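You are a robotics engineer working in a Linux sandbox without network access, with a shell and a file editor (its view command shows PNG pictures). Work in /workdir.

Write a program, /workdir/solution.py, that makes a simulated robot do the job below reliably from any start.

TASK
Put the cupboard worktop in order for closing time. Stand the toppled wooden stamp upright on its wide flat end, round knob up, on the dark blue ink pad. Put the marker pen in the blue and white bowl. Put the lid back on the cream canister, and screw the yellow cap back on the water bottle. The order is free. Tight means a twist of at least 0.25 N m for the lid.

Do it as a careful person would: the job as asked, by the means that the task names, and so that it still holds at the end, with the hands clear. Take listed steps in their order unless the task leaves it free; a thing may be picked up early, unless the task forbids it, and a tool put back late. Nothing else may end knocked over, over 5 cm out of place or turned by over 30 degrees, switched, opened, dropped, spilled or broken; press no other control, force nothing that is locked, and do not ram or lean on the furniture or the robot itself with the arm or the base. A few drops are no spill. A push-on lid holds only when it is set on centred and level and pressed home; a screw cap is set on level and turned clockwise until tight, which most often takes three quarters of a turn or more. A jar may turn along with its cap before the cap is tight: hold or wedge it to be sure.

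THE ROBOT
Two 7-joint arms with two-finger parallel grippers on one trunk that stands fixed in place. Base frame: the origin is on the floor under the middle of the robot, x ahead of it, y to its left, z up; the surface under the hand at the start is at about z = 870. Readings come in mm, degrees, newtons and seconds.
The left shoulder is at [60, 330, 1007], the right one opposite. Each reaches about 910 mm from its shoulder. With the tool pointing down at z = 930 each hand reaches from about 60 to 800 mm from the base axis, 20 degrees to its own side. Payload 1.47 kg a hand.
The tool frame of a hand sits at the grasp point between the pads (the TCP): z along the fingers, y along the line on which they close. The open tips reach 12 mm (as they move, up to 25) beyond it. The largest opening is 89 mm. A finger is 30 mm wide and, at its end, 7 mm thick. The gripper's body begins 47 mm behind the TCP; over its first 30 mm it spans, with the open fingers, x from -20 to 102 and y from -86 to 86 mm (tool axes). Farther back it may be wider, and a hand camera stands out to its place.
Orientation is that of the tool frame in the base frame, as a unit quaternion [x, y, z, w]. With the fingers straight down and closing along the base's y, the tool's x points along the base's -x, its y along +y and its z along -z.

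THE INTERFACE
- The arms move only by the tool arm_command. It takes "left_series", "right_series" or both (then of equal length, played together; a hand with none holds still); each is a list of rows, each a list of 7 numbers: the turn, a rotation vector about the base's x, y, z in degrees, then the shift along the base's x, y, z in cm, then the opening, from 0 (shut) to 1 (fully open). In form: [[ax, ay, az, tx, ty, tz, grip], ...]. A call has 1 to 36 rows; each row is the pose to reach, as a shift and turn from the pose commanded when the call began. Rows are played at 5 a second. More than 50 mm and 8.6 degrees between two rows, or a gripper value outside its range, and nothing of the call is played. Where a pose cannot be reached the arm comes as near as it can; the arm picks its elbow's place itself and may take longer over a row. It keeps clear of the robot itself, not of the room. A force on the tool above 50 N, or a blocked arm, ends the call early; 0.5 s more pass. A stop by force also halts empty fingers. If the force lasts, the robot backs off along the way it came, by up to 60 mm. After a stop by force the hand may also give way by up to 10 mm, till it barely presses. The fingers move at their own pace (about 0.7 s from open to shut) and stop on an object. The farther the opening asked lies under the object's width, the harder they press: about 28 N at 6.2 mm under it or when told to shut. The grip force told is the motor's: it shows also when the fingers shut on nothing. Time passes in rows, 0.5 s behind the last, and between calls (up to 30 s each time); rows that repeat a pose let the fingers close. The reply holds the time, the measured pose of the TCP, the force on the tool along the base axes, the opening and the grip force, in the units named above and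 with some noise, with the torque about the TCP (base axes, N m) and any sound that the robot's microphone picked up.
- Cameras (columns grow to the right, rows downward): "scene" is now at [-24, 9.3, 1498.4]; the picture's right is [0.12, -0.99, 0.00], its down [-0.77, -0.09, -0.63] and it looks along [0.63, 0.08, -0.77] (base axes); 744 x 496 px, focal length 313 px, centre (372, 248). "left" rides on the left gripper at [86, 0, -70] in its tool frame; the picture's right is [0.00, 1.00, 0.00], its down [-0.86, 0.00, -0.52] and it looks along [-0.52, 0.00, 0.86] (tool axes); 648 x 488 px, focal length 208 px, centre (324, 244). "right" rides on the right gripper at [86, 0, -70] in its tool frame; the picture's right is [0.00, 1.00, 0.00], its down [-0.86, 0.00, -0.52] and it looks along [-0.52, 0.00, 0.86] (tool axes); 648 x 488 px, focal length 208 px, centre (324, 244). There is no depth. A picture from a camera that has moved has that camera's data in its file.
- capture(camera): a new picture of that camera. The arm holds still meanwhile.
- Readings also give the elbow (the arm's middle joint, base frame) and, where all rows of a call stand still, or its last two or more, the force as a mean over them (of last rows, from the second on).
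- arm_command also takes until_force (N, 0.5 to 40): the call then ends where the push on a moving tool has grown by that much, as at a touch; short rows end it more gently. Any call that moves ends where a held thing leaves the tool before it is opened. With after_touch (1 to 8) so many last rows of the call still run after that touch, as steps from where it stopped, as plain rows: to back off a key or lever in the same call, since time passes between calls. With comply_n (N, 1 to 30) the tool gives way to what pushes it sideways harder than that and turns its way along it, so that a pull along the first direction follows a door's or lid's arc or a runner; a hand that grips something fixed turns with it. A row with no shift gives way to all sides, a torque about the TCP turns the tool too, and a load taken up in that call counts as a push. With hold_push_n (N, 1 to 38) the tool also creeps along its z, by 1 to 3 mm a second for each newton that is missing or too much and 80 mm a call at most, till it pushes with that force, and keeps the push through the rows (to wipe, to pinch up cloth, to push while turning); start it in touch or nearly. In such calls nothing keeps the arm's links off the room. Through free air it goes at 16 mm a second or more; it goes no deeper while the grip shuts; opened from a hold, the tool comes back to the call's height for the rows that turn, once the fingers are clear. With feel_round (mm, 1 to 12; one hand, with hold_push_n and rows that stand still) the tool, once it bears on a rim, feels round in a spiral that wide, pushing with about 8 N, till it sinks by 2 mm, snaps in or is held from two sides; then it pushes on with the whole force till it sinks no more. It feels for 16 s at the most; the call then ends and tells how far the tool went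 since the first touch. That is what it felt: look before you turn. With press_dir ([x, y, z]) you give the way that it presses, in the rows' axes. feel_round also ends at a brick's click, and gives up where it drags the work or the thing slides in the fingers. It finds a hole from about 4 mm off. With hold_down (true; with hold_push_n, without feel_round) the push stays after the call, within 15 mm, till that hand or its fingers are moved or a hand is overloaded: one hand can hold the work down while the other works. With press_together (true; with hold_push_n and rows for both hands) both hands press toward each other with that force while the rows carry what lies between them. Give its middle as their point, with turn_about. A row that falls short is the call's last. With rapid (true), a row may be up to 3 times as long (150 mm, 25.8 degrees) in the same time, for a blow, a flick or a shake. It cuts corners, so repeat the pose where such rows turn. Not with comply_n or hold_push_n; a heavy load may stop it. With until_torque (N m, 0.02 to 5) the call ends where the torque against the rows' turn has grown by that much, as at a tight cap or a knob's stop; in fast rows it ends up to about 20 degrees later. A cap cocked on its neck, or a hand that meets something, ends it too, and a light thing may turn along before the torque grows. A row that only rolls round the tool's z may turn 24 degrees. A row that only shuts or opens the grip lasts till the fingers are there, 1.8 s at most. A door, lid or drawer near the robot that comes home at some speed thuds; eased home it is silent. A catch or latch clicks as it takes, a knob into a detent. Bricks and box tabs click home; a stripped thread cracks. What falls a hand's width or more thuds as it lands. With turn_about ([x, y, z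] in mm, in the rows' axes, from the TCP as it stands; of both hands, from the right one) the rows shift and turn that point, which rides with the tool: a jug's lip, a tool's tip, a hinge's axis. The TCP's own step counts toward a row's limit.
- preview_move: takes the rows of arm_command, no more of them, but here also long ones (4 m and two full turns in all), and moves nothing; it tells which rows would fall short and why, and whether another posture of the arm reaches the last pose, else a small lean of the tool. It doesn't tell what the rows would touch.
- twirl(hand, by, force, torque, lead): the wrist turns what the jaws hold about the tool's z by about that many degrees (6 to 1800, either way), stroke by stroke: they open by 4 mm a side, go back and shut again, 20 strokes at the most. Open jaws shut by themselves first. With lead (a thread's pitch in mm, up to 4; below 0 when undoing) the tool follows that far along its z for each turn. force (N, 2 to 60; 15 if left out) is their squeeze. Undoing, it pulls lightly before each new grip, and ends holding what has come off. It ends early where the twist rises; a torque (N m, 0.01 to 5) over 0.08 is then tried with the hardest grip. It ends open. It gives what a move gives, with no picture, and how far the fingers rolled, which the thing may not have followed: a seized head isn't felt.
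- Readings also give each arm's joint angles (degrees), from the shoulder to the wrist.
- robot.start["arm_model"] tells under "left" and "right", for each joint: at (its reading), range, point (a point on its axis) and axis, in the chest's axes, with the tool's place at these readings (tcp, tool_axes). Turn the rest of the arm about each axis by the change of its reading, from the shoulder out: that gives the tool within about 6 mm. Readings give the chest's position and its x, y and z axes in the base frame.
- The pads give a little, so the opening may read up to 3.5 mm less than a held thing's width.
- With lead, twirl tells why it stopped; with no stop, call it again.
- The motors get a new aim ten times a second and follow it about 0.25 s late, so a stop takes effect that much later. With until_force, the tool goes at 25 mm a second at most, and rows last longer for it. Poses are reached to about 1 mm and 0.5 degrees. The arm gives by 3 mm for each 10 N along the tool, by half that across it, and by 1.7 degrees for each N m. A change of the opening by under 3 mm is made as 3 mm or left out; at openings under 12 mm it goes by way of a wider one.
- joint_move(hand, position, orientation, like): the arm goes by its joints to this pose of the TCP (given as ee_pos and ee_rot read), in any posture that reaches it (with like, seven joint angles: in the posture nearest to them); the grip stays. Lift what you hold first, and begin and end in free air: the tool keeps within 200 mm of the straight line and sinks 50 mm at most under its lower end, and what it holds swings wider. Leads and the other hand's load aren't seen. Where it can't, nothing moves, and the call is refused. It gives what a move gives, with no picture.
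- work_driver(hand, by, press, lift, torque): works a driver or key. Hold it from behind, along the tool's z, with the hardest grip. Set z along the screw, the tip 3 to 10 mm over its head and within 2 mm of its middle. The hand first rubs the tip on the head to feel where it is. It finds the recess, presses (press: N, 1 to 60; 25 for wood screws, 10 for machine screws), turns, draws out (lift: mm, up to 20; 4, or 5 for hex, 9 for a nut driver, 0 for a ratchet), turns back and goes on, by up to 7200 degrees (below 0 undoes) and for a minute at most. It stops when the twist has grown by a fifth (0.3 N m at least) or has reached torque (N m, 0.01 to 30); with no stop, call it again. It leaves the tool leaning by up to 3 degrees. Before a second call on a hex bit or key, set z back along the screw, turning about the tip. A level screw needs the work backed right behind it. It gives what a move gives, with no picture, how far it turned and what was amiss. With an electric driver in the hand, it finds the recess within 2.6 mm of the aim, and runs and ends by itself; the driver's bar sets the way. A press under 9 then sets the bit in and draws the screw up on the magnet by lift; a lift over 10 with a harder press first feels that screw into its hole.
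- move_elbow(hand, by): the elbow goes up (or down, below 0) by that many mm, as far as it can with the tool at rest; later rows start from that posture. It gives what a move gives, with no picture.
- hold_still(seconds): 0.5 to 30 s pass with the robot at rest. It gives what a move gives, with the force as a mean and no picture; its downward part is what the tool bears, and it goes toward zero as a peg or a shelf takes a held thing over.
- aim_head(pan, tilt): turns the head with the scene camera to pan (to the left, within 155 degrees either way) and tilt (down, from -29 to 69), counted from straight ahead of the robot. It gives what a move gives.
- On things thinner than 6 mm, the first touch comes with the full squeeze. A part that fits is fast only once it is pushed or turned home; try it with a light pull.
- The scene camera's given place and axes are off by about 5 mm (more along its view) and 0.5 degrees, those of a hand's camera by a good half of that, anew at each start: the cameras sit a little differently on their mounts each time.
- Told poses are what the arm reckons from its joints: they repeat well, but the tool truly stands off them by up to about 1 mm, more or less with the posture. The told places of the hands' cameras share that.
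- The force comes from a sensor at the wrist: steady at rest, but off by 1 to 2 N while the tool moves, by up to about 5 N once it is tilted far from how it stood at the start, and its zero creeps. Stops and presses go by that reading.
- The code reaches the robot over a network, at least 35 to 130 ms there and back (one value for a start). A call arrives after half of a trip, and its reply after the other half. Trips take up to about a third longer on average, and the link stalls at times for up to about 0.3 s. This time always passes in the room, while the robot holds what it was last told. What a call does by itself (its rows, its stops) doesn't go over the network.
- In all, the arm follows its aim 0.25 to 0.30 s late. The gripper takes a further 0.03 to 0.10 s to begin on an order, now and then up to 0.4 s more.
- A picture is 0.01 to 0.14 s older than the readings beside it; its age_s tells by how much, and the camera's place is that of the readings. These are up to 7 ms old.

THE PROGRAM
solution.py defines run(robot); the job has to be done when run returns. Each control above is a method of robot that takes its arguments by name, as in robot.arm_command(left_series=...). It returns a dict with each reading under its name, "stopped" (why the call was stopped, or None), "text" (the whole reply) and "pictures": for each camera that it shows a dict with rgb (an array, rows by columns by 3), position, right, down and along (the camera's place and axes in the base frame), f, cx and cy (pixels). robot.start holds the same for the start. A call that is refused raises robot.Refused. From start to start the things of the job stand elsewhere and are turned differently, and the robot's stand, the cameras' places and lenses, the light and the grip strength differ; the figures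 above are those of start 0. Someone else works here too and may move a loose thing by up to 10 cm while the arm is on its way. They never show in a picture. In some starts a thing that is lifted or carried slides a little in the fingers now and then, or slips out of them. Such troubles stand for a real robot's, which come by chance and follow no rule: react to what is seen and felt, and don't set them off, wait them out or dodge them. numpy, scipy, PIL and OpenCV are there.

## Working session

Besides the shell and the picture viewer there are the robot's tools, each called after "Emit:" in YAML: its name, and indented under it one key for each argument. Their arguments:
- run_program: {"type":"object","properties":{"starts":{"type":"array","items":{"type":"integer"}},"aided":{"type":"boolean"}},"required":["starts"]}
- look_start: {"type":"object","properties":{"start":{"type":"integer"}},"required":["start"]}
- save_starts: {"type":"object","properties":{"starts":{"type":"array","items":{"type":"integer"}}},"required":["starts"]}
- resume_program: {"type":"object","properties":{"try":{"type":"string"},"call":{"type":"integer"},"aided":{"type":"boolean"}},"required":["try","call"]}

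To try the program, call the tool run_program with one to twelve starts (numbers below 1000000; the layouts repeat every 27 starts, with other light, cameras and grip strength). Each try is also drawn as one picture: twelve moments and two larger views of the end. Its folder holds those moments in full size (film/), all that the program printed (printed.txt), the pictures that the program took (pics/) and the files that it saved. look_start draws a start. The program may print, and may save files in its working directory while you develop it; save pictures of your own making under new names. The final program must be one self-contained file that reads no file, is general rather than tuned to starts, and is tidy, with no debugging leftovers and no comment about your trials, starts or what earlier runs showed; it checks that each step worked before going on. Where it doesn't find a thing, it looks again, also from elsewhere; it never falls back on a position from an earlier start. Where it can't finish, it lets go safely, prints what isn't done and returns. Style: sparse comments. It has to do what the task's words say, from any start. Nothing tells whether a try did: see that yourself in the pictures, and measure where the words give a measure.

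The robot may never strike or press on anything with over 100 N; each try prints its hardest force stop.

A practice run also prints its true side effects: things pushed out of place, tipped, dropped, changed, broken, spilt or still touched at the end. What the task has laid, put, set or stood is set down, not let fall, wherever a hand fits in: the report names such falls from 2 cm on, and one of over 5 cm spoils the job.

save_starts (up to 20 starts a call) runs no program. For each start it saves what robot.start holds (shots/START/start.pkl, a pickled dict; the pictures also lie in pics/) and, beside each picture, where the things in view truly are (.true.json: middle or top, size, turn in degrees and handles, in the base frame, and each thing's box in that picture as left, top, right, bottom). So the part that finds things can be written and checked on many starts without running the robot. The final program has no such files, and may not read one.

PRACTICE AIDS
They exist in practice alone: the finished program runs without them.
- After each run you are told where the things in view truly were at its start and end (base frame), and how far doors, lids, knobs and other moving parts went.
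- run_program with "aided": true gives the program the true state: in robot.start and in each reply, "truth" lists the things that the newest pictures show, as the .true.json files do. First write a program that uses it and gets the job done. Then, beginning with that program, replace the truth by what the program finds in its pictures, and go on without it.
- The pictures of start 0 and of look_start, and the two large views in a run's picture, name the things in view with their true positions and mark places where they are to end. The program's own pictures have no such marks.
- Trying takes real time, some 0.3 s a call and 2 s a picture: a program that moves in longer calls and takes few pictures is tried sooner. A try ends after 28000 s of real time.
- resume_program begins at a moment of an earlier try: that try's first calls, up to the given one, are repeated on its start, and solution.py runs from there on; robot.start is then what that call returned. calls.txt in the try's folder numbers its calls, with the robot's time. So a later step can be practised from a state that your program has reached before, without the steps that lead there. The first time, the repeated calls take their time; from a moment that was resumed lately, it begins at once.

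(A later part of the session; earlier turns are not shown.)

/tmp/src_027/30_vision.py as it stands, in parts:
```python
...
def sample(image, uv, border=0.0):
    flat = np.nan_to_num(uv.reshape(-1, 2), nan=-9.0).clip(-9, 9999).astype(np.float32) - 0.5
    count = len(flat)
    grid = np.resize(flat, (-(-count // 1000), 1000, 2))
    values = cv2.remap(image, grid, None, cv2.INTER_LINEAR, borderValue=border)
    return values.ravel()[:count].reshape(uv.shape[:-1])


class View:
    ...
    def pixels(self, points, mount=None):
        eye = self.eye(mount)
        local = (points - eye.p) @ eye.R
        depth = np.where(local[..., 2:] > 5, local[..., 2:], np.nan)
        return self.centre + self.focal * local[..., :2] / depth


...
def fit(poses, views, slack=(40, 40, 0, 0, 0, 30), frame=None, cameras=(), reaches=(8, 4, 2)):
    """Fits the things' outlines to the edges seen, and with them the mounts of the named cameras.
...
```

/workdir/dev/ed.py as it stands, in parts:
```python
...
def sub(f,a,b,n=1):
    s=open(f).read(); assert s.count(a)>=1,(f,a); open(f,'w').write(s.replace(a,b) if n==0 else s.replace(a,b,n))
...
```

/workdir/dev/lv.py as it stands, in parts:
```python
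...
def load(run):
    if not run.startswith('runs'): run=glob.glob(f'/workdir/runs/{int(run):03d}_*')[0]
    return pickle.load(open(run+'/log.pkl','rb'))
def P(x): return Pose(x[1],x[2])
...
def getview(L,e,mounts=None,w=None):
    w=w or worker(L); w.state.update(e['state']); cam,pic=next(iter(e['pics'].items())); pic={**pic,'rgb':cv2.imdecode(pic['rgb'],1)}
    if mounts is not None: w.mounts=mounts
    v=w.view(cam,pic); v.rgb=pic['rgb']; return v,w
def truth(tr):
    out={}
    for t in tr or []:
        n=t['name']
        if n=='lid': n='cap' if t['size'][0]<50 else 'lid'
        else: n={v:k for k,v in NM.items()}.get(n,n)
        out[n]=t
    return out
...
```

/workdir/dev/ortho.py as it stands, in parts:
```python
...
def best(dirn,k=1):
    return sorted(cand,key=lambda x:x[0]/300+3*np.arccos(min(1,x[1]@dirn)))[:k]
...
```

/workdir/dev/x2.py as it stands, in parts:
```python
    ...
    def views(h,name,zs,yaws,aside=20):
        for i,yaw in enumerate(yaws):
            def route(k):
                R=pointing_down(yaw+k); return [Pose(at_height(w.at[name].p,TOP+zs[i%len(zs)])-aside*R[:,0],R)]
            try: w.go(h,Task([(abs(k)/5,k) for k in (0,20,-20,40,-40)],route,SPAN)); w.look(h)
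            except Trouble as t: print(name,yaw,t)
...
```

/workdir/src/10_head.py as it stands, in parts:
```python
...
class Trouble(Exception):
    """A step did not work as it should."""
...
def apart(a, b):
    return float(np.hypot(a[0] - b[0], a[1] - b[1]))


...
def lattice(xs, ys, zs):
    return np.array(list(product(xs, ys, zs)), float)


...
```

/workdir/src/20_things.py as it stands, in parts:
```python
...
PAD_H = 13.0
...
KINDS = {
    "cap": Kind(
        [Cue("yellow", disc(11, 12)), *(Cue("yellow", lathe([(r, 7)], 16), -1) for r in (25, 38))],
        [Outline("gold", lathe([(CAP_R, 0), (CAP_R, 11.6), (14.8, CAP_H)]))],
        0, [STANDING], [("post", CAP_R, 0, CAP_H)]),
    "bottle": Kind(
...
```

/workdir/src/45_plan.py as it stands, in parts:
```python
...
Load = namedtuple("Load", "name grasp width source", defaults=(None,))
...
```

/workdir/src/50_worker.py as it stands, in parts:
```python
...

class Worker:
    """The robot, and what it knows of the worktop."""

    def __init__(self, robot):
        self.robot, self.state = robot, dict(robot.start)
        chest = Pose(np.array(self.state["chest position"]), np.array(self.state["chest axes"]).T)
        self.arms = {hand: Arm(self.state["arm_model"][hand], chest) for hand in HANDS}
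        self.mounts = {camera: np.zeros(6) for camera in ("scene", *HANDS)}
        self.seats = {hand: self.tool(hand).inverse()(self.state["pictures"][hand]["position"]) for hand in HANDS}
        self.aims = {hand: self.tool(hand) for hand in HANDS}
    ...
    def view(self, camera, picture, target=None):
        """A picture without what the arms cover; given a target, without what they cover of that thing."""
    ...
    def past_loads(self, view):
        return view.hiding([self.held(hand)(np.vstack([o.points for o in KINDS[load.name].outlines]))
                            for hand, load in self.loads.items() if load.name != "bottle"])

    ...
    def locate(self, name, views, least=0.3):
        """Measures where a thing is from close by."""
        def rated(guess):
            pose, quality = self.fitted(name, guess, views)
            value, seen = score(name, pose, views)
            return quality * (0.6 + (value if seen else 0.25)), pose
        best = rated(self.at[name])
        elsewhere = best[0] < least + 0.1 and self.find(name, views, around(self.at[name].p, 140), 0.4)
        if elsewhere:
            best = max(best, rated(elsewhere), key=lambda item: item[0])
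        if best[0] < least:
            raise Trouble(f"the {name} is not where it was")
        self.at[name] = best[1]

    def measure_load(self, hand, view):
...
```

View /tmp/m.png

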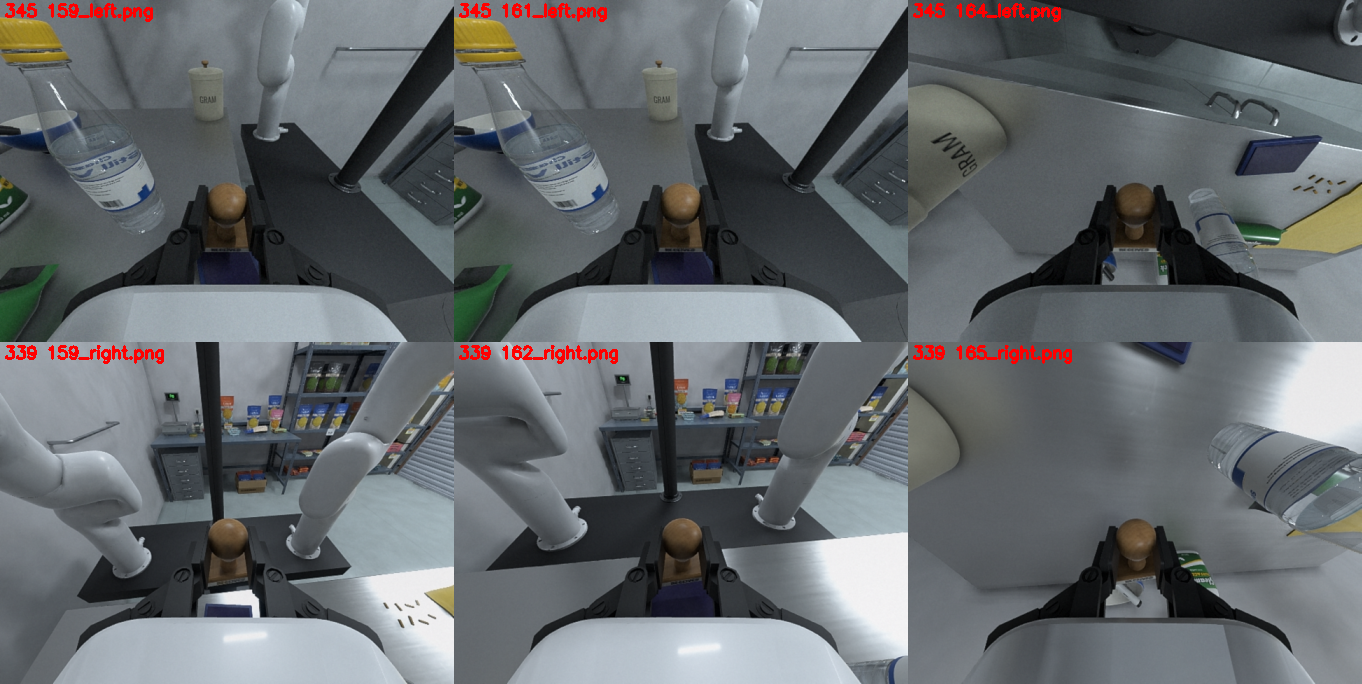

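```bash
cd /workdir && cat src/30_vision.py; grep -n "def standing_stamp" -A32 src/48_tasks.py; cat dev/ed.py; cat dev/log.py | head -60
```

```text
# ---------------------------------------------------------------- vision

def colour_layers(rgb):
    """Soft masks of the colours that matter, balanced on the grey top and walls."""
    image = cv2.GaussianBlur(np.asarray(rgb, np.float32), (0, 0), 0.7)
    grey = image[::4, ::4].reshape(-1, 3) + 1.0
    grey = grey[(grey.mean(1) > 45) & (grey.mean(1) < 220)]
    tint = np.log(grey / grey.mean(1, keepdims=True))
    cast = np.median(tint, 0)
    for width in (0.06, 0.03, 0.02):
        near = np.abs(tint - cast).max(1) < width
        cast = np.median(tint[near], 0) if near.any() else cast
    image = image / (np.exp(cast) * np.median(grey.mean(1))).astype(np.float32)
    log = np.log(image + 0.06)
    red, blue, shine = log[..., 0] - log[..., 1], log[..., 2] - log[..., 1], image.mean(2)
    small = cv2.resize(np.clip(shine * 100, 0, 255).astype(np.uint8), None, fx=0.25, fy=0.25)
    around = cv2.resize(cv2.medianBlur(small, 21), shine.shape[::-1]).astype(np.float32) / 100
    contrast = shine / (around + 0.01)
    plain = ramp(np.hypot(red, blue), 0.22, 0.12)
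    green = ramp(red, -0.15, -0.35) * ramp(blue, -0.1, -0.3)
    dark = ramp(contrast, 0.7, 0.42) * plain
    hue = ramp(red, -0.08, 0.0) * ramp(-blue - 2.0 * red, -0.03, 0.05)
    yellow = ramp(blue, -0.11, -0.42) * hue
    wood = ramp(red, 0.04, 0.11) * ramp(red - blue, 0.09, 0.22) * ramp(2.6 * red + blue, 0.0, 0.08)
    return {
        "yellow": yellow,
        "gold": ramp(blue, -0.02, -0.24) * hue,
        "trace": cv2.blur(cv2.dilate(yellow, np.ones((3, 3))), (3, 3)),
        "warm": ramp(blue, -0.16, -0.3),
        "water": 0.15 + 0.85 * ramp(blue - red, 0.02, 0.09) * ramp(blue, 0.3, 0.2) * ramp(blue, -0.06, -0.02),
        "leafy": cv2.dilate(green, np.ones((5, 5))),
        "wood": wood,
        "grain": 0.15 + 0.85 * cv2.dilate(wood, np.ones((3, 3))),
        "navy": ramp(blue, 0.13, 0.3) * ramp(red, -0.4, -0.25),
        "blue": ramp(blue, 0.15, 0.35) * ramp(red, -0.12, -0.32),
        "cream": ramp(blue, -0.04, -0.095) * ramp(blue, -0.27, -0.19) * ramp(shine, 0.3, 0.45),
        "ivory": ramp(cv2.GaussianBlur(blue, (0, 0), 0.8), -0.012, -0.052) * ramp(blue, -0.27, -0.19),
        "inside": np.maximum(ramp(blue, -0.15, -0.26) * ramp(red, 0.04, 0.1) * ramp(shine, 0.95, 0.7),
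                             ramp(shine, 0.25, 0.15)),
        "light": ramp(contrast, 0.95, 1.25) * plain,
        "wrapper": np.maximum(green, dark),
        "green": green,
        "dark": dark,
        "black": 2.0 - 2.0 * np.minimum(shine, 1.5),
    }


def sample(image, uv, border=0.0):
    flat = np.nan_to_num(uv.reshape(-1, 2), nan=-9.0).clip(-9, 9999).astype(np.float32) - 0.5
    count = len(flat)
    grid = np.resize(flat, (-(-count // 1000), 1000, 2))
    values = cv2.remap(image, grid, None, cv2.INTER_LINEAR, borderValue=border)
    return values.ravel()[:count].reshape(uv.shape[:-1])


class View:
    """A picture with its camera; `mount` corrects the camera's told place (shift, turn)."""

    def __init__(self, camera, picture, mount):
        self.camera, self.mount, self.focal = camera, mount, picture["f"]
        self.centre = np.array([picture["cx"], picture["cy"]])
        axes = np.array([picture["right"], picture["down"], picture["along"]], float).T
        self.told = Pose(np.array(picture["position"], float), Rotation.from_matrix(axes).as_matrix())
        self.layers = colour_layers(picture["rgb"])
        self.free = np.ones(picture["rgb"].shape[:2], np.float32)

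    def hiding(self, parts):
        """The same view, but for what these convex sets of points cover."""
        hidden = np.zeros(self.free.shape, np.uint8)
        for part in parts:
            uv = self.pixels(part)
            uv = uv[np.isfinite(uv[:, 0])].clip(-3000, 3000)
            if len(uv) > 2:
                cv2.fillConvexPoly(hidden, cv2.convexHull(uv.astype(np.int32)), 1)
        view = copy(self)
        view.free = self.free * (1 - cv2.dilate(hidden, np.ones((9, 9), np.uint8)))
        return view

    def eye(self, mount=None):
        mount = self.mount if mount is None else mount
        return self.told @ Pose(mount[:3], spin(mount[3:]))

    def pixels(self, points, mount=None):
        eye = self.eye(mount)
        local = (points - eye.p) @ eye.R
        depth = np.where(local[..., 2:] > 5, local[..., 2:], np.nan)
        return self.centre + self.focal * local[..., :2] / depth


def support(cues, places, turns, views):
    """How well each view bears out each pose, from 0 to 1; NaN where it does not show the place."""
    table = np.ones((len(views), len(places)))
    for cue in cues:
        points = places[:, None] + cue.points @ np.swapaxes(turns, 1, 2)
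        for row, view in zip(table, views):
            uv = view.pixels(points)
            wanted = np.ones(points.shape[:2])
            if cue.normals is not None:
                ray = view.eye().p - points
                facing = np.sum(ray * (cue.normals @ np.swapaxes(turns, 1, 2)), 2)
                wanted = (facing > 0.1 * np.linalg.norm(ray, axis=2)) * 1.0
            weight = wanted * sample(view.free, uv)
            share = np.sum(weight * sample(view.layers[cue.colour], uv), 1) / (weight.sum(1) + 1e-6)
            share = share if cue.sign > 0 else (1.0 - share) ** 2
            row *= np.where(weight.sum(1) > 0.5 * wanted.sum(1), share, np.where(wanted.any(1), np.nan, 0.35))
    return table


def agreement(table):
    """The views' joint support, the best counting most as glare or other things may spoil some; and their weight."""
    ranked = -np.sort(-np.sqrt(table), 0)
    weights = 0.62 ** np.arange(len(table))[:, None] * np.isfinite(ranked)
    return np.nansum(ranked * weights, 0) / (0.5 + 0.5 * np.maximum(weights.sum(0), 1)), weights.sum(0)


def score(name, pose, views):
    value, seen = agreement(support(KINDS[name].cues, pose.p[None], pose.R[None], views))
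    return float(value[0] * (0.5 + 0.5 / max(seen[0], 1))), bool(seen[0])


def search(name, views, area, floor, room):
    """For each of its rests, the best pose of a thing at height `floor` in the free room of area (x0, x1, y0, y1)."""
    kind = KINDS[name]
    step = 4.0 if kind.symmetry == 0 else 7.0
    grid = lattice(np.arange(area[0], area[1], step), np.arange(area[2], area[3], step), [floor])
    yaws = np.arange(0, max(kind.symmetry, 1), 15.0)
    found = []
    for rest in kind.rests:
        first = kind.cues[0]
        anchor = rest(first.points.mean(0))
        spots = grid + EZ * anchor[2]
        if kind.symmetry == 0:
            hint = support([first._replace(points=first.points[::2], normals=None)],
                           grid + rest.p, rest.R[None], views)
        else:
            blot = Cue(first.colour, lathe([(5, 0)], 5))
            hint = support([blot], spots, np.eye(3)[None], views)
        hint = agreement(hint)[0]
        order = np.argsort(-hint)[:6000 if kind.symmetry == 0 else 1500]
        spots = spots[order[hint[order] > 0.15]]
        spots = spots[room.gap(spots * [1, 1, 0] + EZ * (floor + 6), 0) > 2]
        if not len(spots):
            continue

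        def rate(spots, yaws):
            turns = spin(yaws[:, None] * EZ)
            places = spots + turns @ (rest.p - anchor)
            return agreement(support(kind.cues, places, turns @ rest.R, views))[0], places, turns @ rest.R

        tried, angles = np.repeat(spots, len(yaws), 0), np.tile(yaws, len(spots))
        values, peaks = rate(tried, angles)[0], []
        for _ in range(4):
            best = np.argmax(values)
            spot, yaw = tried[best], angles[best]
            for size in (3.0, 1.5):
                steps = lattice(*[np.arange(-2, 3) * size] * 2, np.arange(-2, 3) * size * 1.5 * bool(kind.symmetry))
                fine, places, turns = rate(spot + steps * [1, 1, 0], yaw + steps[:, 2])
                k = np.argmax(fine)
                spot, yaw = spot + steps[k] * [1, 1, 0], yaw + steps[k, 2]
            peaks.append((fine[k], Pose(places[k], turns[k])))
            values[np.linalg.norm(tried - tried[best], axis=1) < 20] = -1
        found.append(max(peaks, key=lambda peak: peak[0])[1])
    return found


def edges(name, outline, pose, view, reach):
    """Model points on the outline, their image normals, where the picture has that edge, and how many were sought."""
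    uv = view.pixels(pose(outline.points))
    if not np.isfinite(uv).all():
        return None
    ring = cv2.convexHull(uv.astype(np.float32), returnPoints=False).ravel()
    ring = np.append(ring, ring[0])
    run = np.r_[0, np.cumsum(np.linalg.norm(np.diff(uv[ring], axis=0), axis=1))]
    count = int(np.clip(run[-1] / 3, 8, 60))
    marks = (np.arange(count) + 0.5) * run[-1] / count
    side = np.searchsorted(run, marks) - 1
    part = ((marks - run[side]) / np.diff(run)[side])[:, None]
    points = outline.points[ring[side]] * (1 - part) + outline.points[ring[side + 1]] * part
    tangent = uv[ring[side + 1]] - uv[ring[side]]
    normal = tangent[:, ::-1] * [1, -1] / np.linalg.norm(tangent, axis=1, keepdims=True)
    spot = view.pixels(pose(points))
    normal *= np.sign(np.sum(normal * (spot - uv.mean(0)), 1, keepdims=True))
    sought = sample(view.free, spot) > 0.99
    for other in KINDS[name].outlines:
        if other is not outline and other.colour == outline.colour:
            hull = cv2.convexHull(np.nan_to_num(view.pixels(pose(other.points))).astype(np.float32))
            sought &= [cv2.pointPolygonTest(hull, tuple(p), True) < -2 for p in spot]
    reach = np.clip(reach * view.focal / np.linalg.norm(pose.p - view.told.p), 2.0, 25.0)
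    offsets = np.arange(-reach - 1.5, reach + 1.6, 0.25)
    line = spot[:, None] + offsets[:, None] * normal[:, None]
    profile, clear = sample(view.layers[outline.colour], line), sample(view.free, line)
    drop = (profile[:, :-12] - profile[:, 12:]) * (np.minimum(clear[:, :-12], clear[:, 12:]) > 0.99)
    middle = offsets[6:-6]
    best = np.argmax(drop * (1 - 0.4 * (middle / reach) ** 2), 1)
    rows = np.arange(count)
    slope = np.maximum(-np.diff(profile, axis=1), 0)[rows[:, None], best[:, None] + np.arange(12)]
    offset = offsets[best] + 0.25 * (slope @ (np.arange(12) + 0.5)) / (slope.sum(1) + 1e-9)
    good = sought & (drop[rows, best] > 0.4)
    level = np.sum(normal * spot, 1) + offset
    return points[good], normal[good], level[good], sought.sum()


def fit(poses, views, slack=(40, 40, 0, 0, 0, 30), frame=None, cameras=(), reaches=(8, 4, 2)):
    """Fits the things' outlines to the edges seen, and with them the mounts of the named cameras.

    slack says how far each part of a pose (shift, turn) may be off, about the thing's origin or in `frame`.
    Returns the poses and, for each, the share of its outline that was found in place.
    """
    names = list(poses)
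    # The last unknown of each thing is by how many pixels blur makes it look fatter.
    slack = np.r_[slack, 0.9]
    free = [np.flatnonzero(slack * [1, 1, 1, 1, 1, bool(KINDS[n].symmetry), 1]) for n in names]
    cuts = np.cumsum([len(f) for f in free] + [6] * len(cameras))
    mounts = [next(v.mount for v in views if v.camera == c) for c in cameras]
    spread = np.concatenate([slack[f] for f in free] + [[3, 3, 3, 0.4, 0.4, 0.4]] * len(cameras))
    x = np.concatenate([np.zeros(len(f)) for f in free] + mounts)

    def unpack(x):
        pieces, moved, fat = np.split(x, cuts[:-1]), {}, {}
        for name, index, piece in zip(names, free, pieces):
            change = np.zeros(7)
            change[index] = piece
            pivot = frame or STANDING.shifted(poses[name].p)
            moved[name] = pivot @ Pose(change[:3], spin(change[3:6])) @ pivot.inverse() @ poses[name]
            fat[name] = change[6]
        return moved, fat, dict(zip(cameras, pieces[len(names):]))

    def misses(x):
        moved, fat, mount = unpack(x)
        return [np.sum(normal * view.pixels(moved[name](points), mount.get(view.camera)), 1) + fat[name] - level
                for name, view, (points, normal, level, _) in seen]

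    def cost(x):
        miss = np.nan_to_num(np.concatenate(misses(x)))
        return np.r_[0.5 * miss / np.sqrt(1 + np.abs(miss) / soft), x / spread]

    for reach in reaches:
        moved, soft = unpack(x)[0], reach / 8
        seen = [(n, v, edges(n, o, moved[n], v, reach)) for n in names for v in views for o in KINDS[n].outlines]
        seen = [item for item in seen if item[2] is not None]
        if not seen:
            return poses, dict.fromkeys(names, 0.0)
        x = least_squares(cost, x, x_scale=np.minimum(spread, 3), max_nfev=12).x
        for mount, new in zip(mounts, unpack(x)[2].values()):
            mount[:] = new
    hits, total = dict.fromkeys(names, 0), dict.fromkeys(names, 1)
    for (name, _, found), miss in zip(seen, misses(x)):
        hits[name] += np.sum(np.abs(miss) < 1.2)
        total[name] += found[3]
    return unpack(x)[0], {n: hits[n] / total[n] for n in names}


194:def standing_stamp(at, load):
195-    def route(yaw):
196-        release = at["pad"] @ Pose(EZ * PAD_H, spin(EZ * yaw)) @ load.grasp.inverse()
197-        return [release.shifted(EZ * 40), release, backed(release, 60)]
198-    options = [(8 * abs(np.sin(np.radians(yaw))), yaw) for yaw in range(0, 360, 10)]
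199-    return carrying(load, options, route, 17, ("pad",))
200-
201-
202-def seizing(at, name, point, depths, width, yaws):
203-    """A hold at any tilt round a point of a thing, with the fingertips at one of these depths under it."""
204-    middle = at[name](point)
205-
206-    def grasp(yaw, tilt, roll, depth, flip):
207-        R = spin(EZ * (bearing(at[name].R[:, 2]) + yaw)) @ spin(EX * roll) @ spin(EY * tilt) @ pointing_down(flip)
208-        pose, bite = pinch(middle, R, (width + 15, width), middle[2] - depth)
209-        return pose, abs(tilt) / 5 + abs(roll) + abs(point[0]) + shallowness(bite + 1)
210-    keys = product(yaws, range(-45, 46, 15), (0, -10, 10), depths, (0, 180))
211-    return taking([name, "foot"] if name == "stamp" and point[2] < 18 else [name], grasp, keys, width + 15, width)
212-
213-
214-def any_holds(name, pose):
215-    """All the holds that may get a thing out of a corner."""
216-    if name == "pen":
217-        return [taking_pen]
218-    yaws = ROUND[:12] if pose.lean < 30 else range(-45, 46, 15)
219-    holds = [{"cap": (EZ * 8, [6], 2 * CAP_R, yaws), "lid": (EZ * 38, [10], 20.5, yaws),
220-              "stamp": (KNOB - EZ * 2, [13, 6], 31, yaws)}[name]]
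221-    if name == "stamp" and abs(pose.R[2, 1]) > 0.9:
222-        holds += [((0, 0, 10), [12, 3], 62, [0]), *(((x, 0, 9), [12, 3], 18, [90]) for x in (-25, 25))]
223-    return [partial(seizing, name=name, point=p, depths=d, width=w, yaws=y) for p, d, w, y in holds]
224-
225-
226-def laying_out(at, load, spots):
H,T,V,A,PL,K,W,J=['/workdir/src/'+x+'.py' for x in('10_head','20_things','30_vision','40_arm','45_plan','48_tasks','50_worker','60_jobs')]
def sub(f,a,b,n=1):
    s=open(f).read(); assert s.count(a)>=1,(f,a); open(f,'w').write(s.replace(a,b) if n==0 else s.replace(a,b,n))
def between(f,a,b,new):
    s=open(f).read(); i=s.index(a); j=len(s) if b is None else s.index(b,i); open(f,'w').write(s[:i]+new+s[j:])


# ---- development logging (not part of the final program)
import pickle as _pk, traceback as _tb, time as _tm
_real_run = run
_LOG = []
def _ev(kind, **kw): _LOG.append(dict(kind=kind, **kw))
def _plain(x):
    if isinstance(x, Pose): return ("pose", x.p.copy(), x.R.copy())
    if isinstance(x, Load): return ("load", x.name, _plain(x.grasp), x.width)
    if isinstance(x, dict): return {k: _plain(v) for k, v in x.items()}
    if isinstance(x, np.ndarray): return x.copy()
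    return x
def _wrap(cls, name):
    inner = getattr(cls, name)
    def outer(self, *a, **k):
        _ev("in", fn=name, args=[x for x in a if isinstance(x, (str, int, float))])
        try:
            return inner(self, *a, **k)
        except Trouble as t:
            _ev("trouble", fn=name, text=str(t)); raise
        finally:
            _ev("out", fn=name, args=[x for x in a if isinstance(x, (str, int, float))], at=_plain(self.at), loads=_plain(self.loads), mounts=_plain(self.mounts))
    setattr(cls, name, outer)
for _n in ("survey", "refresh", "locate", "measure_load", "get_ready", "close_on", "park", "approach", "take", "cap_bottle", "lid_canister", "put_pen_away", "stand_stamp", "recover", "choose_capping", "put_down", "take_stock", "screw_cap", "set_cap_on", "turn_cap_over", "cap_is_over_neck", "confirm"):
    if hasattr(Tidier, _n): _wrap(Tidier, _n)
_call = Worker.call
def _logged(self, control, **a):
    r = _call(self, control, **a)
    rec = {k: v for k, v in r.items() if k != "pictures"}
    pics = {c: {**p, "rgb": cv2.imencode(".png", p["rgb"])[1]} for c, p in (r.get("pictures") or {}).items()}
    _ev("call", control=control, args={k: (v[-1], len(v)) if k.endswith("series") else v for k, v in a.items()}, reply=rec, pics=pics,
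        state={k: v for k, v in self.state.items() if k.startswith(("left", "right"))}, cpu=_tm.process_time(),
        at=_plain(self.at), loads=_plain(self.loads), mounts=_plain(self.mounts))
    return r
Worker.call = _logged
def run(robot):
    _ev("start", state={k: v for k, v in robot.start.items()})
    try:
        _real_run(robot)
    except Exception:
        print(_tb.format_exc()[-1500:])
    finally:
        _pk.dump(_LOG, open("log.pkl", "wb"))
```

```bash
cd /workdir && cat dev/lv.py; cat dev/rl.py | head -50; ls runs/*/log.pkl | wc -l; ls runs/*/log.pkl | tail -50 | cut -d/ -f2 | tr '\n' ' '; grep -n '"pad"' -A6 src/20_things.py | head -30; cat dev/build.sh
```

```text
"""lv.py RUN [t|e|p idx...]  timeline / errors / pictures"""
from vt import *
def load(run):
    if not run.startswith('runs'): run=glob.glob(f'/workdir/runs/{int(run):03d}_*')[0]
    return pickle.load(open(run+'/log.pkl','rb'))
def P(x): return Pose(x[1],x[2])
def captures(L):
    out=[]; n=0
    for i,e in enumerate(L):
        if e['kind']=='call':
            n+=1
            if e['pics']:
                nxt=next((x for x in L[i+1:] if x['kind']=='call' and not x['pics']),None) or [x for x in L if 'at' in x][-1]
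                out.append((n,e,nxt))
    return out
def worker(L):
    class Rb: start=L[0]['state']
    return Tidier(Rb)
def getview(L,e,mounts=None,w=None):
    w=w or worker(L); w.state.update(e['state']); cam,pic=next(iter(e['pics'].items())); pic={**pic,'rgb':cv2.imdecode(pic['rgb'],1)}
    if mounts is not None: w.mounts=mounts
    v=w.view(cam,pic); v.rgb=pic['rgb']; return v,w
def truth(tr):
    out={}
    for t in tr or []:
        n=t['name']
        if n=='lid': n='cap' if t['size'][0]<50 else 'lid'
        else: n={v:k for k,v in NM.items()}.get(n,n)
        out[n]=t
    return out
MID={'cap':6.6,'bottle':106.5,'canister':67.5,'lid':22,'pad':6.5,'bowl':34,'pen':0,'stamp':39,'spray':135,'roll':26}
def timeline(L,lo=0,hi=9999):
    n=0; T={}; cpu=0
    for e in L:
        if e['kind']=='call':
            n+=1; r=e['reply']; a=e['args']; T.update(truth(r.get('truth'))); dc=e['cpu']-cpu; cpu=e['cpu']; s=e['state']
            if not lo<=n<=hi: continue
            h=a.get('hand') or ('left' if 'left_series' in a else 'right' if 'right_series' in a else None)
            o=f"{n:3d} t{r.get('time',0):6.1f} "+(f'[cpu {dc:.0f}] ' if dc>1.5 else '')+e['control'][:7]+' '+a.get('camera','')
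            if h:
                s=e['state']; o+=f"{h[0]} {s[h+'_ee_pos']} F{s[h+'_force']} op{s[h+'_opening']} "+' '.join(f'{k}={v}' for k,v in a.items() if k in('until_force','hold_push_n','feel_round','until_torque','by'))
            extra={k:v for k,v in r.items() if k not in('truth','text','time','taken') and not k.startswith(('left','right','chest','head','stopped'))}
            print(o,(r.get('stopped') or '')[:90],extra or '')
        elif lo<=n<=hi:
            if e['kind']=='trouble': print('      TROUBLE',e['fn'],e['text'])
            elif e['kind']=='in' and e['fn'] not in('locate','measure_load','refresh','survey'): print('   >',e['fn'],*e['args'])
            elif e['kind']=='out':
                def err(name,pose):
                    c=pose(EZ*MID[name]); return f"{name} {c}"+(f" err {c-np.array(T[name]['centre'])}" if name in T else '')
                if e['fn']=='locate' and e['args'][0] in e['at']: print('      located',err(e['args'][0],P(e['at'][e['args'][0]])))
                if e['fn']=='measure_load' and e['args'][0] in e['loads']:
                    h=e['args'][0]; l=e['loads'][h]; g=P(l[2]); tool=Pose(np.array(s[h+'_ee_pos']),Rotation.from_quat(s[h+'_ee_rot']).as_matrix())
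                    print('      load',g.p,Rotation.from_matrix(g.R).as_rotvec(degrees=True),err(l[1],tool@g),'lean %.1f'%(tool@g).lean,T.get(l[1],{}).get('tilt',''))
                if e['fn']=='get_ready':
                    for k,v in e['at'].items(): print('      ',err(k,P(v)))
                    print('      ',{k:np.round(v,2).tolist() for k,v in e['mounts'].items()})
def pictures(L,ix,scale=0.7,cols=3,plain=False):
    ims=[];tags=[]
    for n,e,nxt in captures(L):
        if n in ix or not ix:
            v,w=getview(L,e,nxt['mounts']); poses={k:P(x) for k,x in nxt['at'].items()}
            for h,l in nxt['loads'].items():
                if l[1]!='bottle': poses[l[1]]=w.tool(h)@P(l[2])
            ims.append(v.rgb if plain else overlay(v,poses)); tags.append(f'{n} {v.camera}')
    mont(ims,min(cols,len(ims)),'/tmp/m.png',scale,tags)
if __name__=='__main__':
    L=load(sys.argv[1]); mode=sys.argv[2]; ix=[int(a) for a in sys.argv[3:]]
    if mode=='t': timeline(L,*ix)
    else: pictures(L,ix,1.0 if 0<len(ix)<=4 else 0.7,2 if 0<len(ix)<=4 else 3,mode=='r')
"""random landings: is there a direct way, or a relay?"""
from pt import *
from functools import partial
name=sys.argv[1]
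for s in [int(a) for a in sys.argv[2:]]:
  for seed in range(int(os.environ.get('N',2))):
    w=world(s); rng=np.random.default_rng(s*10+seed); t0=time.time()
    w.spots=np.mean(list(combinations_with_replacement([at_height(p.p,TOP) for p in w.at.values()],2)),1)
    a,b=w.at[name].p,w.at[HOMES[name]].p
    if name=='stamp':
        w.at['lid']=w.at['canister'].shifted(EZ*LID_SEAT); w.at['cap']=w.at['bottle'].shifted(EZ*CAP_SEAT); del w.at['pen']
    others=Room({k:v for k,v in w.at.items() if k!=name},w.wall)
    while True:
        p=a+(b-a)*rng.uniform(0.2,1)+rng.normal(0,50,3); rest=KINDS[name].rests[0]
        pose=Pose(at_height(p,TOP),spin(EZ*rng.uniform(0,360)))@rest
        pts=np.vstack([pose(o.points) for o in KINDS[name].outlines]+[pose(lattice(*zip(x[1],x[2]))) for x in KINDS[name].solids if x[0]=='box'])
        if others.gap(np.vstack([pts,pts.mean(0)]),0).min()>0.5 and p[0]>a[0]-40: break
    w.at[name]=pose
    def direct():
        if name=='cap':
            try: return str(w.choose_capping()[:2])
            except Trouble: return None
        p=cheapest([w.best_pick(h,name,g,standing_stamp) for h in HANDS for g in (taking_knob,taking_foot)]); return p and fmt(p)
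    d=direct(); o=f'{s}/{seed} {pose.p.round()} {bearing(pose.R[:,2]):.0f} direct {d}'
    if not d:
        pl=partial(laying_out,spots=w.spots)
        p,gr=min([(w.best_pick(h,name,gr,pl),gr) for h in HANDS for gr in any_holds(name,pose)],key=lambda i:i[0].cost if i[0] else np.inf); o+=' seize '+fmt(p)+str(gr.keywords['width'])
        if not p: o+=str({k:(v.p-pose.p)[:2].round().tolist() for k,v in w.at.items() if apart(v.p,pose.p)<170})
        if p:
            t=gr(w.at); ld=Load(name,t.route(p.key)[-1].inverse()@pose,t.width,pose); t2=pl(w.at,ld)
            q=plan(p.hand,w.arms[p.hand],w.room(p.hand,[name]),t2,p.final,ld.width); w.at[name]=(t2.route(q.key)[1].shifted(-EZ*10))@ld.grasp
            o+=f' -> {w.at[name].p.round()} {bearing(w.at[name].R[:,2]):.0f} then {direct()}'
    print(o,'%.0fs'%(time.time()-t0),flush=True)
119
032_start41 032_start42 032_start43 032_start44 032_start45 032_start46 032_start47 032_start48 032_start49 032_start50 032_start53 033_start51 033_start52 033_start54 033_start55 033_start56 033_start57 033_start58 033_start59 033_start60 033_start61 033_start62 033_start63 034_start64 034_start65 034_start66 034_start67 034_start68 034_start69 034_start70 034_start71 034_start72 034_start73 034_start74 034_start75 038_start76 038_start77 038_start78 038_start79 038_start88 038_start93 039_start115 039_start120 039_start201 039_start88 039_start93 042_start316 042_start318 043_start316 043_start343 19:HOMES = {"cap": "bottle", "lid": "canister", "pen": "bowl", "stamp": "pad"}
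20-WANTED = {"cap": "tight on the bottle", "lid": "on the canister", "pen": "in the bowl", "stamp": "standing on the pad"}
21-
22-
23-def disc(radius, z):
24-    return np.vstack([lathe([(radius, z)], 14), lathe([(radius / 2, z)], 6)])
25-
--
66:    "pad": Kind(
67-        [Cue("navy", lattice((-43, -22, 0, 22, 43), (-28, -10, 10, 28), [PAD_H])),
68-         Cue("navy", np.vstack([lattice((-40, -20, 0, 20, 40), (-44, 44), [8]),
69-                                lattice((-59, 59), (-26, -9, 9, 26), [8])]), -1)],
70-        [Outline("navy", lattice((-49.1, 49.1), (-34, 34), (1.5, 10)))],
71-        180, [STANDING], [("box", (-50, -35, 0), (50, 35, PAD_H))]),
72-    "bowl": Kind(
#!/bin/bash
# usage: build.sh [extra files...]
cd /workdir
python3 - "$@" <<'P'
import glob,sys
parts=[open(f).read().strip('\n') for f in sorted(glob.glob('src/*.py'))]
open('solution.py','w').write('\n\n\n'.join(parts)+'\n'+''.join(open(f).read() for f in sys.argv[1:]))
P
python3 -c "import ast;ast.parse(open('/workdir/solution.py').read())" && wc -l solution.py
```

```bash
cd /workdir/dev && cat > pc.py <<'E'
from lv import *
from multiprocessing import Pool
def one(path):
    try: L=load(os.path.dirname(path))
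    except Exception as x: return []
    out=[]; last=None; T={}
    for i,e in enumerate(L):
        if e['kind']=='call':
            T.update(truth(e['reply'].get('truth')))
            if e['pics']: last=e
        if e['kind']=='in' and e['fn']=='locate' and e['args'][0]=='pad':
            o=next(x for x in L[i:] if x['kind']=='out' and x['fn']=='locate')
            failed=L[i+1]['kind']=='trouble'
            v,w=getview(L,last,o['mounts'])
            w.loads={h:Load(l[1],P(l[2]),l[3]) for h,l in o['loads'].items()}
            v=w.past_loads(v); before=P(last['at']['pad']); after=P(o['at']['pad'])
            share=sample(v.free,v.pixels(before(KINDS['pad'].outlines[0].points))).mean()
            q=fit({'pad':before},[v])[1]['pad']
            t=np.array(T['pad']['centre']) if 'pad' in T else before.p*np.nan
            out.append((share,f"{path.split('/')[1]} share {share:.2f} q {q:.2f} before {apart(before.p,t):.1f} after {apart(after.p,t):.1f} {'FAILED' if failed else ''}"))
    return out
if __name__=='__main__':
    os.chdir('/workdir')
    ps=[p for p in sorted(glob.glob('runs/*/log.pkl')) if int(p[5:8])>=30]
    with Pool(4) as pool: R=sum(pool.map(one,ps),[])
    for s,t in sorted(R): print(t)
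E
timeout 550 python3 pc.py 2>&1 | tail -80
```

```text
Traceback (most recent call last):
  File "/workdir/dev/pc.py", line 23, in <module>
    os.chdir('/workdir')
    ^^
NameError: name 'os' is not defined. Did you forget to import 'os'?
```

```bash
cd /workdir/dev && sed -i '1a import os' pc.py && cd /workdir && PYTHONPATH=dev timeout 550 python3 dev/pc.py 2>&1 | tail -80
```

```text
Traceback (most recent call last):
  File "/workdir/dev/pc.py", line 1, in <module>
    from lv import *
  File "/workdir/dev/lv.py", line 2, in <module>
    from vt import *
  File "/workdir/dev/vt.py", line 4, in <module>
    from mont import mont
  File "/workdir/dev/mont.py", line 1, in <module>
    import pickle,sys,cv2,numpy as np
ModuleNotFoundError: No module named 'cv2'
```

```bash
cd /workdir && timeout 550 python3 dev/pc.py 2>&1 | tail -80
```

```text
032_start42 share 0.00 q 0.00 before 52.5 after 52.5 FAILED
032_start44 share 0.00 q 0.91 before 3.0 after 1.9 
032_start46 share 0.00 q 0.94 before 1.0 after 1.5 
032_start48 share 0.00 q 0.97 before 0.6 after 0.3 
032_start49 share 0.00 q 0.91 before 2.4 after 1.3 
032_start53 share 0.00 q 0.90 before 1.4 after 1.9 
033_start51 share 0.00 q 0.94 before 2.1 after 1.7 
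033_start54 share 0.00 q 0.89 before 0.9 after 0.7 
033_start55 share 0.00 q 0.95 before 1.3 after 0.6 
033_start59 share 0.00 q 0.95 before 2.3 after 1.6 
033_start62 share 0.00 q 0.94 before 2.0 after 1.9 
034_start69 share 0.00 q 0.95 before 1.3 after 1.4 
034_start70 share 0.00 q 0.95 before 2.5 after 0.3 
034_start72 share 0.00 q 0.96 before 1.2 after 0.4 
034_start73 share 0.00 q 0.95 before 0.9 after 1.1 
038_start76 share 0.00 q 0.91 before 1.8 after 1.6 
038_start76 share 0.00 q 0.94 before 2.5 after 2.2 
038_start78 share 0.00 q 0.94 before 1.8 after 1.7 
038_start88 share 0.00 q 0.96 before 0.7 after 0.3 
042_start316 share 0.00 q 0.50 before 2.5 after 3.5 
042_start318 share 0.00 q 0.50 before 1.1 after 1.6 
043_start316 share 0.00 q 0.50 before 1.5 after 1.2 
043_start343 share 0.00 q 0.67 before 0.8 after 0.8 
034_start64 share 0.02 q 0.96 before 1.4 after 1.0 
034_start68 share 0.12 q 0.90 before 2.2 after 0.8 
038_start77 share 0.17 q 0.94 before 1.2 after 0.3 
032_start45 share 0.25 q 0.92 before 1.1 after 0.4 
032_start47 share 0.25 q 0.95 before 2.5 after 0.5 
032_start50 share 0.25 q 0.96 before 1.1 after 0.6 
033_start52 share 0.25 q 0.95 before 1.2 after 0.4 
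033_start56 share 0.25 q 0.95 before 0.2 after 1.3 
033_start57 share 0.25 q 0.95 before 3.4 after 1.1 
033_start58 share 0.25 q 0.96 before 3.1 after 1.8 
033_start61 share 0.25 q 0.95 before 1.1 after 0.2 
034_start71 share 0.25 q 0.95 before 1.7 after 0.3 
034_start74 share 0.25 q 0.95 before 2.6 after 0.6 
034_start75 share 0.25 q 0.85 before 0.6 after 1.1 
038_start77 share 0.25 q 0.95 before 1.8 after 0.9 
038_start79 share 0.25 q 0.92 before 0.6 after 0.8 
038_start79 share 0.25 q 0.96 before 0.9 after 1.0 
038_start88 share 0.25 q 0.88 before 1.0 after 0.7 
038_start93 share 0.25 q 0.95 before 0.8 after 0.5 
039_start115 share 0.25 q 0.95 before 0.7 after 0.9 
039_start120 share 0.25 q 0.95 before 1.4 after 1.5 
039_start201 share 0.25 q 0.95 before 0.7 after 0.4 
039_start88 share 0.25 q 0.95 before 1.8 after 1.3 
039_start93 share 0.25 q 0.91 before 0.6 after 0.8 
032_start40 share 0.50 q 0.96 before 0.7 after 1.0 
032_start41 share 0.50 q 0.89 before 1.7 after 1.8 
034_start67 share 0.50 q 0.96 before 1.8 after 1.2 
033_start63 share 0.88 q 0.50 before 1.6 after 1.7 
032_start43 share 1.00 q 0.57 before 1.0 after 0.6 
033_start60 share 1.00 q 0.39 before 0.8 after 1.5 
034_start65 share 1.00 q 0.46 before 1.4 after 3.1 
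034_start66 share 1.00 q 0.49 before 0.5 after 2.1 
038_start78 share 1.00 q 0.38 before 0.9 after 1.1 
038_start93 share 1.00 q 0.38 before 0.6 after 0.9 
```

```bash
cd /workdir/dev && python3 - <<'E'
from ed import *
sub(W,'''        if best[0] < least:
            raise Trouble(f"the {name} is not where it was")
        self.at[name] = best[1]
''','''        if best[0] >= least:
            self.at[name] = best[1]
        elif name != "pad" or not pad_fills_gap(self.at[name], views[0]):
            raise Trouble(f"the {name} is not where it was")
''')
sub(W,'''class Worker:
''','''def pad_fills_gap(pad, view):
    """The fingers may cover the pad's whole outline; then all that shows between them has to be its blue."""
    uv = view.pixels(pad(lattice(np.arange(-45, 46, 3), np.arange(-30, 31, 3), [PAD_H])))
    blue = sample(view.layers["navy"], uv)[sample(view.free, uv) > 0.99]
    return len(blue) > 8 and blue.mean() > 0.8


class Worker:
''')
s=open('pc.py').read()
s=s.replace("            t=np.array","""            uv=v.pixels(before(lattice(np.arange(-45,46,3),np.arange(-30,31,3),[PAD_H]))); bl=sample(v.layers['navy'],uv)[sample(v.free,uv)>0.99]
            t=np.array""").replace("q {q:.2f}","q {q:.2f} blue {len(bl)} {bl.mean() if len(bl) else 0:.2f}").replace(">=30]",">=int(sys.argv[1])]")
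open('pc.py','w').write(s)
E
cd /workdir && dev/build.sh dev/log.py && timeout 550 python3 dev/pc.py 30 2>&1 | awk '{print $1,$7,$8,$13}' | sort -k3 -n | head -24
```

```text
1884 solution.py
032_start43 651 0.10 
034_start65 651 0.12 
038_start78 651 0.14 
034_start66 651 0.15 
033_start63 651 0.24 
033_start60 651 0.29 
038_start93 651 0.29 
032_start42 302 0.30 FAILED
033_start54 327 0.92 
034_start68 361 0.92 
042_start316 148 0.92 
042_start318 163 0.92 
032_start46 329 0.93 
043_start316 150 0.93 
034_start70 337 0.94 
032_start41 345 0.95 
033_start59 378 0.95 
043_start343 162 0.96 
032_start48 365 0.97 
032_start50 289 0.97 
033_start62 291 0.97 
034_start73 347 0.97 
038_start88 294 0.97 
039_start88 154 0.97 
```

Emit:
run_program:
  starts: [324,330,339,345]
  aided: true

```text
start 324: the program ran to its end; ended at 320 s after 160 calls; force stops 0; side effects: none; picture: runs/046_start324/film.png
truly, at the start (base frame, mm): rubber stamp middle [319.0, 265.0, 886.0], turned 100.0 degrees; ink pad middle [305.0, 153.0, 876.0], turned -38.0 degrees; water bottle middle [404.0, 1.0, 976.0], turned 59.0 degrees; canister middle [277.0, -162.0, 937.0], turned -107.0 degrees; marker pen middle [448.0, -368.0, 879.0], turned 174.0 degrees; cereal bowl middle [704.0, -239.0, 904.0], turned -23.0 degrees; spray bottle trigger middle [588.0, 157.0, 1095.0], turned to -0.0 degrees (shut 0.0, open 20.0); spray bottle middle [588.0, 121.0, 1005.0], turned -90.0 degrees; lid middle [268.0, -50.0, 876.0], turned 90.0 degrees; roll of bin bags middle [444.0, 280.0, 896.0], turned 90.0 degrees; lid middle [488.0, -250.0, 892.0], turned 90.0 degrees; sev crumb middle [296.0, 294.0, 872.0], turned 157.0 degrees; sev crumb middle [294.0, 320.0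, 872.0], turned 149.0 degrees; sev crumb middle [270.0, 317.0, 872.0], turned 180.0 degrees; sev crumb middle [270.0, 343.0, 872.0], turned -114.0 degrees
truly, at the end (base frame, mm): rubber stamp middle [302.0, 154.0, 922.0], turned 162.0 degrees; ink pad middle [305.0, 153.0, 876.0], turned -38.0 degrees; water bottle middle [404.0, 1.0, 976.0], turned 60.0 degrees; canister middle [277.0, -162.0, 937.0], turned -107.0 degrees; marker pen middle [714.0, -220.0, 919.0], turned -122.0 degrees; cereal bowl middle [704.0, -239.0, 904.0], turned -23.0 degrees; spray bottle trigger middle [588.0, 157.0, 1095.0], turned to -0.0 degrees (shut 0.0, open 20.0); lid middle [277.0, -162.0, 1013.0], turned 180.0 degrees; roll of bin bags middle [444.0, 280.0, 896.0], turned 90.0 degrees; microfibre cloth middle [399.0, 571.0, 873.0], its own corners [[573.0, 410.0, 873.0], [558.0, 734.0, 873.0], [235.0, 725.0, 874.0], [250.0, 402.0, 873.0]], 100% lying open
truly, parts that move: spray bottle trigger turns from 0 (shut) to 20 (open) degrees: -0 at the start, -0 to -0 on the way, -0 at the end; right store cupboard door turns from 0 (shut) to 108 (open) degrees: 0 at the start, 0 to 0 on the way, 0 at the end

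start 330: the program ran to its end; ended at 326 s after 157 calls; force stops 0; side effects: none; picture: runs/046_start330/film.png
truly, at the start (base frame, mm): rubber stamp middle [369.0, 265.0, 886.0], turned 100.0 degrees; ink pad middle [449.0, 82.0, 876.0], turned 11.0 degrees; water bottle middle [546.0, -30.0, 976.0], turned 37.0 degrees; canister middle [302.0, -160.0, 937.0], turned 86.0 degrees; marker pen middle [366.0, 4.0, 879.0], turned -9.0 degrees; cereal bowl middle [702.0, -63.0, 904.0], turned -8.0 degrees; roll of bin bags middle [494.0, 280.0, 896.0], turned 90.0 degrees; sev crumb middle [343.0, 320.0, 872.0], turned 149.0 degrees; sev crumb middle [319.0, 318.0, 872.0], turned 180.0 degrees; lid middle [420.0, -50.0, 876.0], turned 90.0 degrees; spray bottle trigger middle [740.0, 157.0, 1095.0], turned to -0.0 degrees (shut 0.0, open 20.0); spray bottle middle [740.0, 121.0, 1005.0], turned -90.0 degrees
truly, at the end (base frame, mm): rubber stamp middle [449.0, 84.0, 922.0], turned -160.0 degrees; ink pad middle [449.0, 82.0, 876.0], turned 11.0 degrees; water bottle middle [546.0, -30.0, 976.0], turned 36.0 degrees; canister middle [303.0, -159.0, 937.0], turned 86.0 degrees; marker pen middle [710.0, -83.0, 919.0], turned -62.0 degrees; cereal bowl middle [702.0, -63.0, 904.0], turned -8.0 degrees; lid middle [303.0, -159.0, 1013.0], turned 105.0 degrees; roll of bin bags middle [494.0, 280.0, 896.0], turned 90.0 degrees; microfibre cloth middle [449.0, 571.0, 873.0], its own corners [[623.0, 411.0, 873.0], [608.0, 734.0, 873.0], [285.0, 725.0, 874.0], [300.0, 402.0, 873.0]], 100% lying open; spray bottle trigger middle [740.0, 157.0, 1095.0], turned to -0.0 degrees (shut 0.0, open 20.0); lid middle [546.0, -30.0, 1080.0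], turned -12.0 degrees
truly, parts that move: spray bottle trigger turns from 0 (shut) to 20 (open) degrees: -0 at the start, -0 to -0 on the way, -0 at the end; right store cupboard door turns from 0 (shut) to 108 (open) degrees: 0 at the start, 0 to 0 on the way, 0 at the end

start 339: the program ran to its end; ended at 333 s after 162 calls; force stops 0; side effects: none; picture: runs/046_start339/film.png
truly, at the start (base frame, mm): rubber stamp middle [369.0, 315.0, 886.0], turned 100.0 degrees; ink pad middle [312.0, -1.0, 876.0], turned 82.0 degrees; water bottle middle [422.0, 143.0, 976.0], turned 80.0 degrees; canister middle [441.0, -248.0, 937.0], turned -50.0 degrees; marker pen middle [299.0, -169.0, 879.0], turned 118.0 degrees; cereal bowl middle [747.0, -10.0, 904.0], turned 122.0 degrees; lid middle [383.0, 0.0, 876.0], turned 90.0 degrees; spray bottle trigger middle [703.0, 207.0, 1095.0], turned to -0.0 degrees (shut 0.0, open 20.0); lid middle [603.0, -200.0, 892.0], turned 90.0 degrees; roll of bin bags middle [494.0, 330.0, 896.0], turned 90.0 degrees; sev crumb middle [344.0, 370.0, 872.0], turned 149.0 degrees; sev crumb middle [320.0, 367.0, 872.0], turned 180.0 degrees
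truly, at the end (base frame, mm): rubber stamp middle [306.0, -2.0, 922.0], turned 94.0 degrees; ink pad middle [312.0, -1.0, 876.0], turned 82.0 degrees; water bottle middle [422.0, 143.0, 976.0], turned 81.0 degrees; canister middle [442.0, -248.0, 937.0], turned -49.0 degrees; marker pen middle [757.0, 10.0, 919.0], turned -120.0 degrees; cereal bowl middle [747.0, -10.0, 904.0], turned 122.0 degrees; lid middle [442.0, -248.0, 1014.0], turned 90.0 degrees; lid middle [422.0, 143.0, 1080.0], turned -66.0 degrees; roll of bin bags middle [494.0, 330.0, 896.0], turned 90.0 degrees; spray bottle trigger middle [703.0, 207.0, 1095.0], turned to -0.0 degrees (shut 0.0, open 20.0); sev crumb middle [344.0, 370.0, 872.0], turned 149.0 degrees; sev crumb middle [320.0, 367.0, 872.0], turned 180.0 degrees; microfibre cloth middle [449.0, 621.0, 873.0], its own corners [[623.0, 460.0, 873.0], [608.0, 784.0, 873.0], [285.0, 775.0, 874.0], [300.0, 452.0, 873.0]], 100% lying open
truly, parts that move: spray bottle trigger turns from 0 (shut) to 20 (open) degrees: -0 at the start, -0 to -0 on the way, -0 at the end; right store cupboard door turns from 0 (shut) to 108 (open) degrees: 0 at the start, 0 to 0 on the way, 0 at the end

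start 345: the program ran to its end; ended at 325 s after 159 calls; force stops 0; side effects: none; picture: runs/046_start345/film.png
truly, at the start (base frame, mm): rubber stamp middle [369.0, 315.0, 886.0], turned 100.0 degrees; ink pad middle [286.0, 231.0, 876.0], turned 106.0 degrees; water bottle middle [408.0, 165.0, 976.0], turned 63.0 degrees; canister middle [320.0, -251.0, 937.0], turned -176.0 degrees; marker pen middle [373.0, -75.0, 879.0], turned -97.0 degrees; cereal bowl middle [708.0, -59.0, 904.0], turned 139.0 degrees; spray bottle trigger middle [632.0, 207.0, 1095.0], turned to -0.0 degrees (shut 0.0, open 20.0); lid middle [312.0, 0.0, 876.0], turned 90.0 degrees; spray bottle middle [632.0, 171.0, 1005.0], turned -90.0 degrees; roll of bin bags middle [494.0, 330.0, 896.0], turned 90.0 degrees; sev crumb middle [343.0, 370.0, 872.0], turned 149.0 degrees; sev crumb middle [319.0, 368.0, 872.0], turned 180.0 degrees; lid middle [532.0, -200.0, 892.0], turned 90.0 degrees; sev crumb middle [320.0, 393.0, 872.0], turned -114.0 degrees; sev crumb middle [316.0, 417.0, 872.0], turned 147.0 degrees
truly, at the end (base frame, mm): rubber stamp middle [283.0, 231.0, 922.0], turned 176.0 degrees; ink pad middle [286.0, 231.0, 876.0], turned 106.0 degrees; water bottle middle [407.0, 165.0, 976.0], turned 64.0 degrees; canister middle [321.0, -251.0, 937.0], turned -176.0 degrees; marker pen middle [720.0, -41.0, 919.0], turned 59.0 degrees; cereal bowl middle [708.0, -59.0, 904.0], turned 139.0 degrees; lid middle [407.0, 165.0, 1080.0], turned 127.0 degrees; lid middle [321.0, -251.0, 1012.0], turned 105.0 degrees; spray bottle trigger middle [632.0, 207.0, 1095.0], turned to -0.0 degrees (shut 0.0, open 20.0); roll of bin bags middle [494.0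, 330.0, 896.0], turned 90.0 degrees; sev crumb middle [343.0, 370.0, 872.0], turned 149.0 degrees; sev crumb middle [320.0, 393.0, 872.0], turned -114.0 degrees; microfibre cloth middle [449.0, 621.0, 873.0], its own corners [[623.0, 461.0, 873.0], [608.0, 784.0, 873.0], [285.0, 775.0, 874.0], [300.0, 452.0, 873.0]], 100% lying open; spray bottle middle [632.0, 171.0, 1005.0], turned -90.0 degrees
truly, parts that move: spray bottle trigger turns from 0 (shut) to 20 (open) degrees: -0 at the start, -0 to -0 on the way, -0 at the end; right store cupboard door turns from 0 (shut) to 108 (open) degrees: 0 at the start, 0 to 0 on the way, 0 at the end
```

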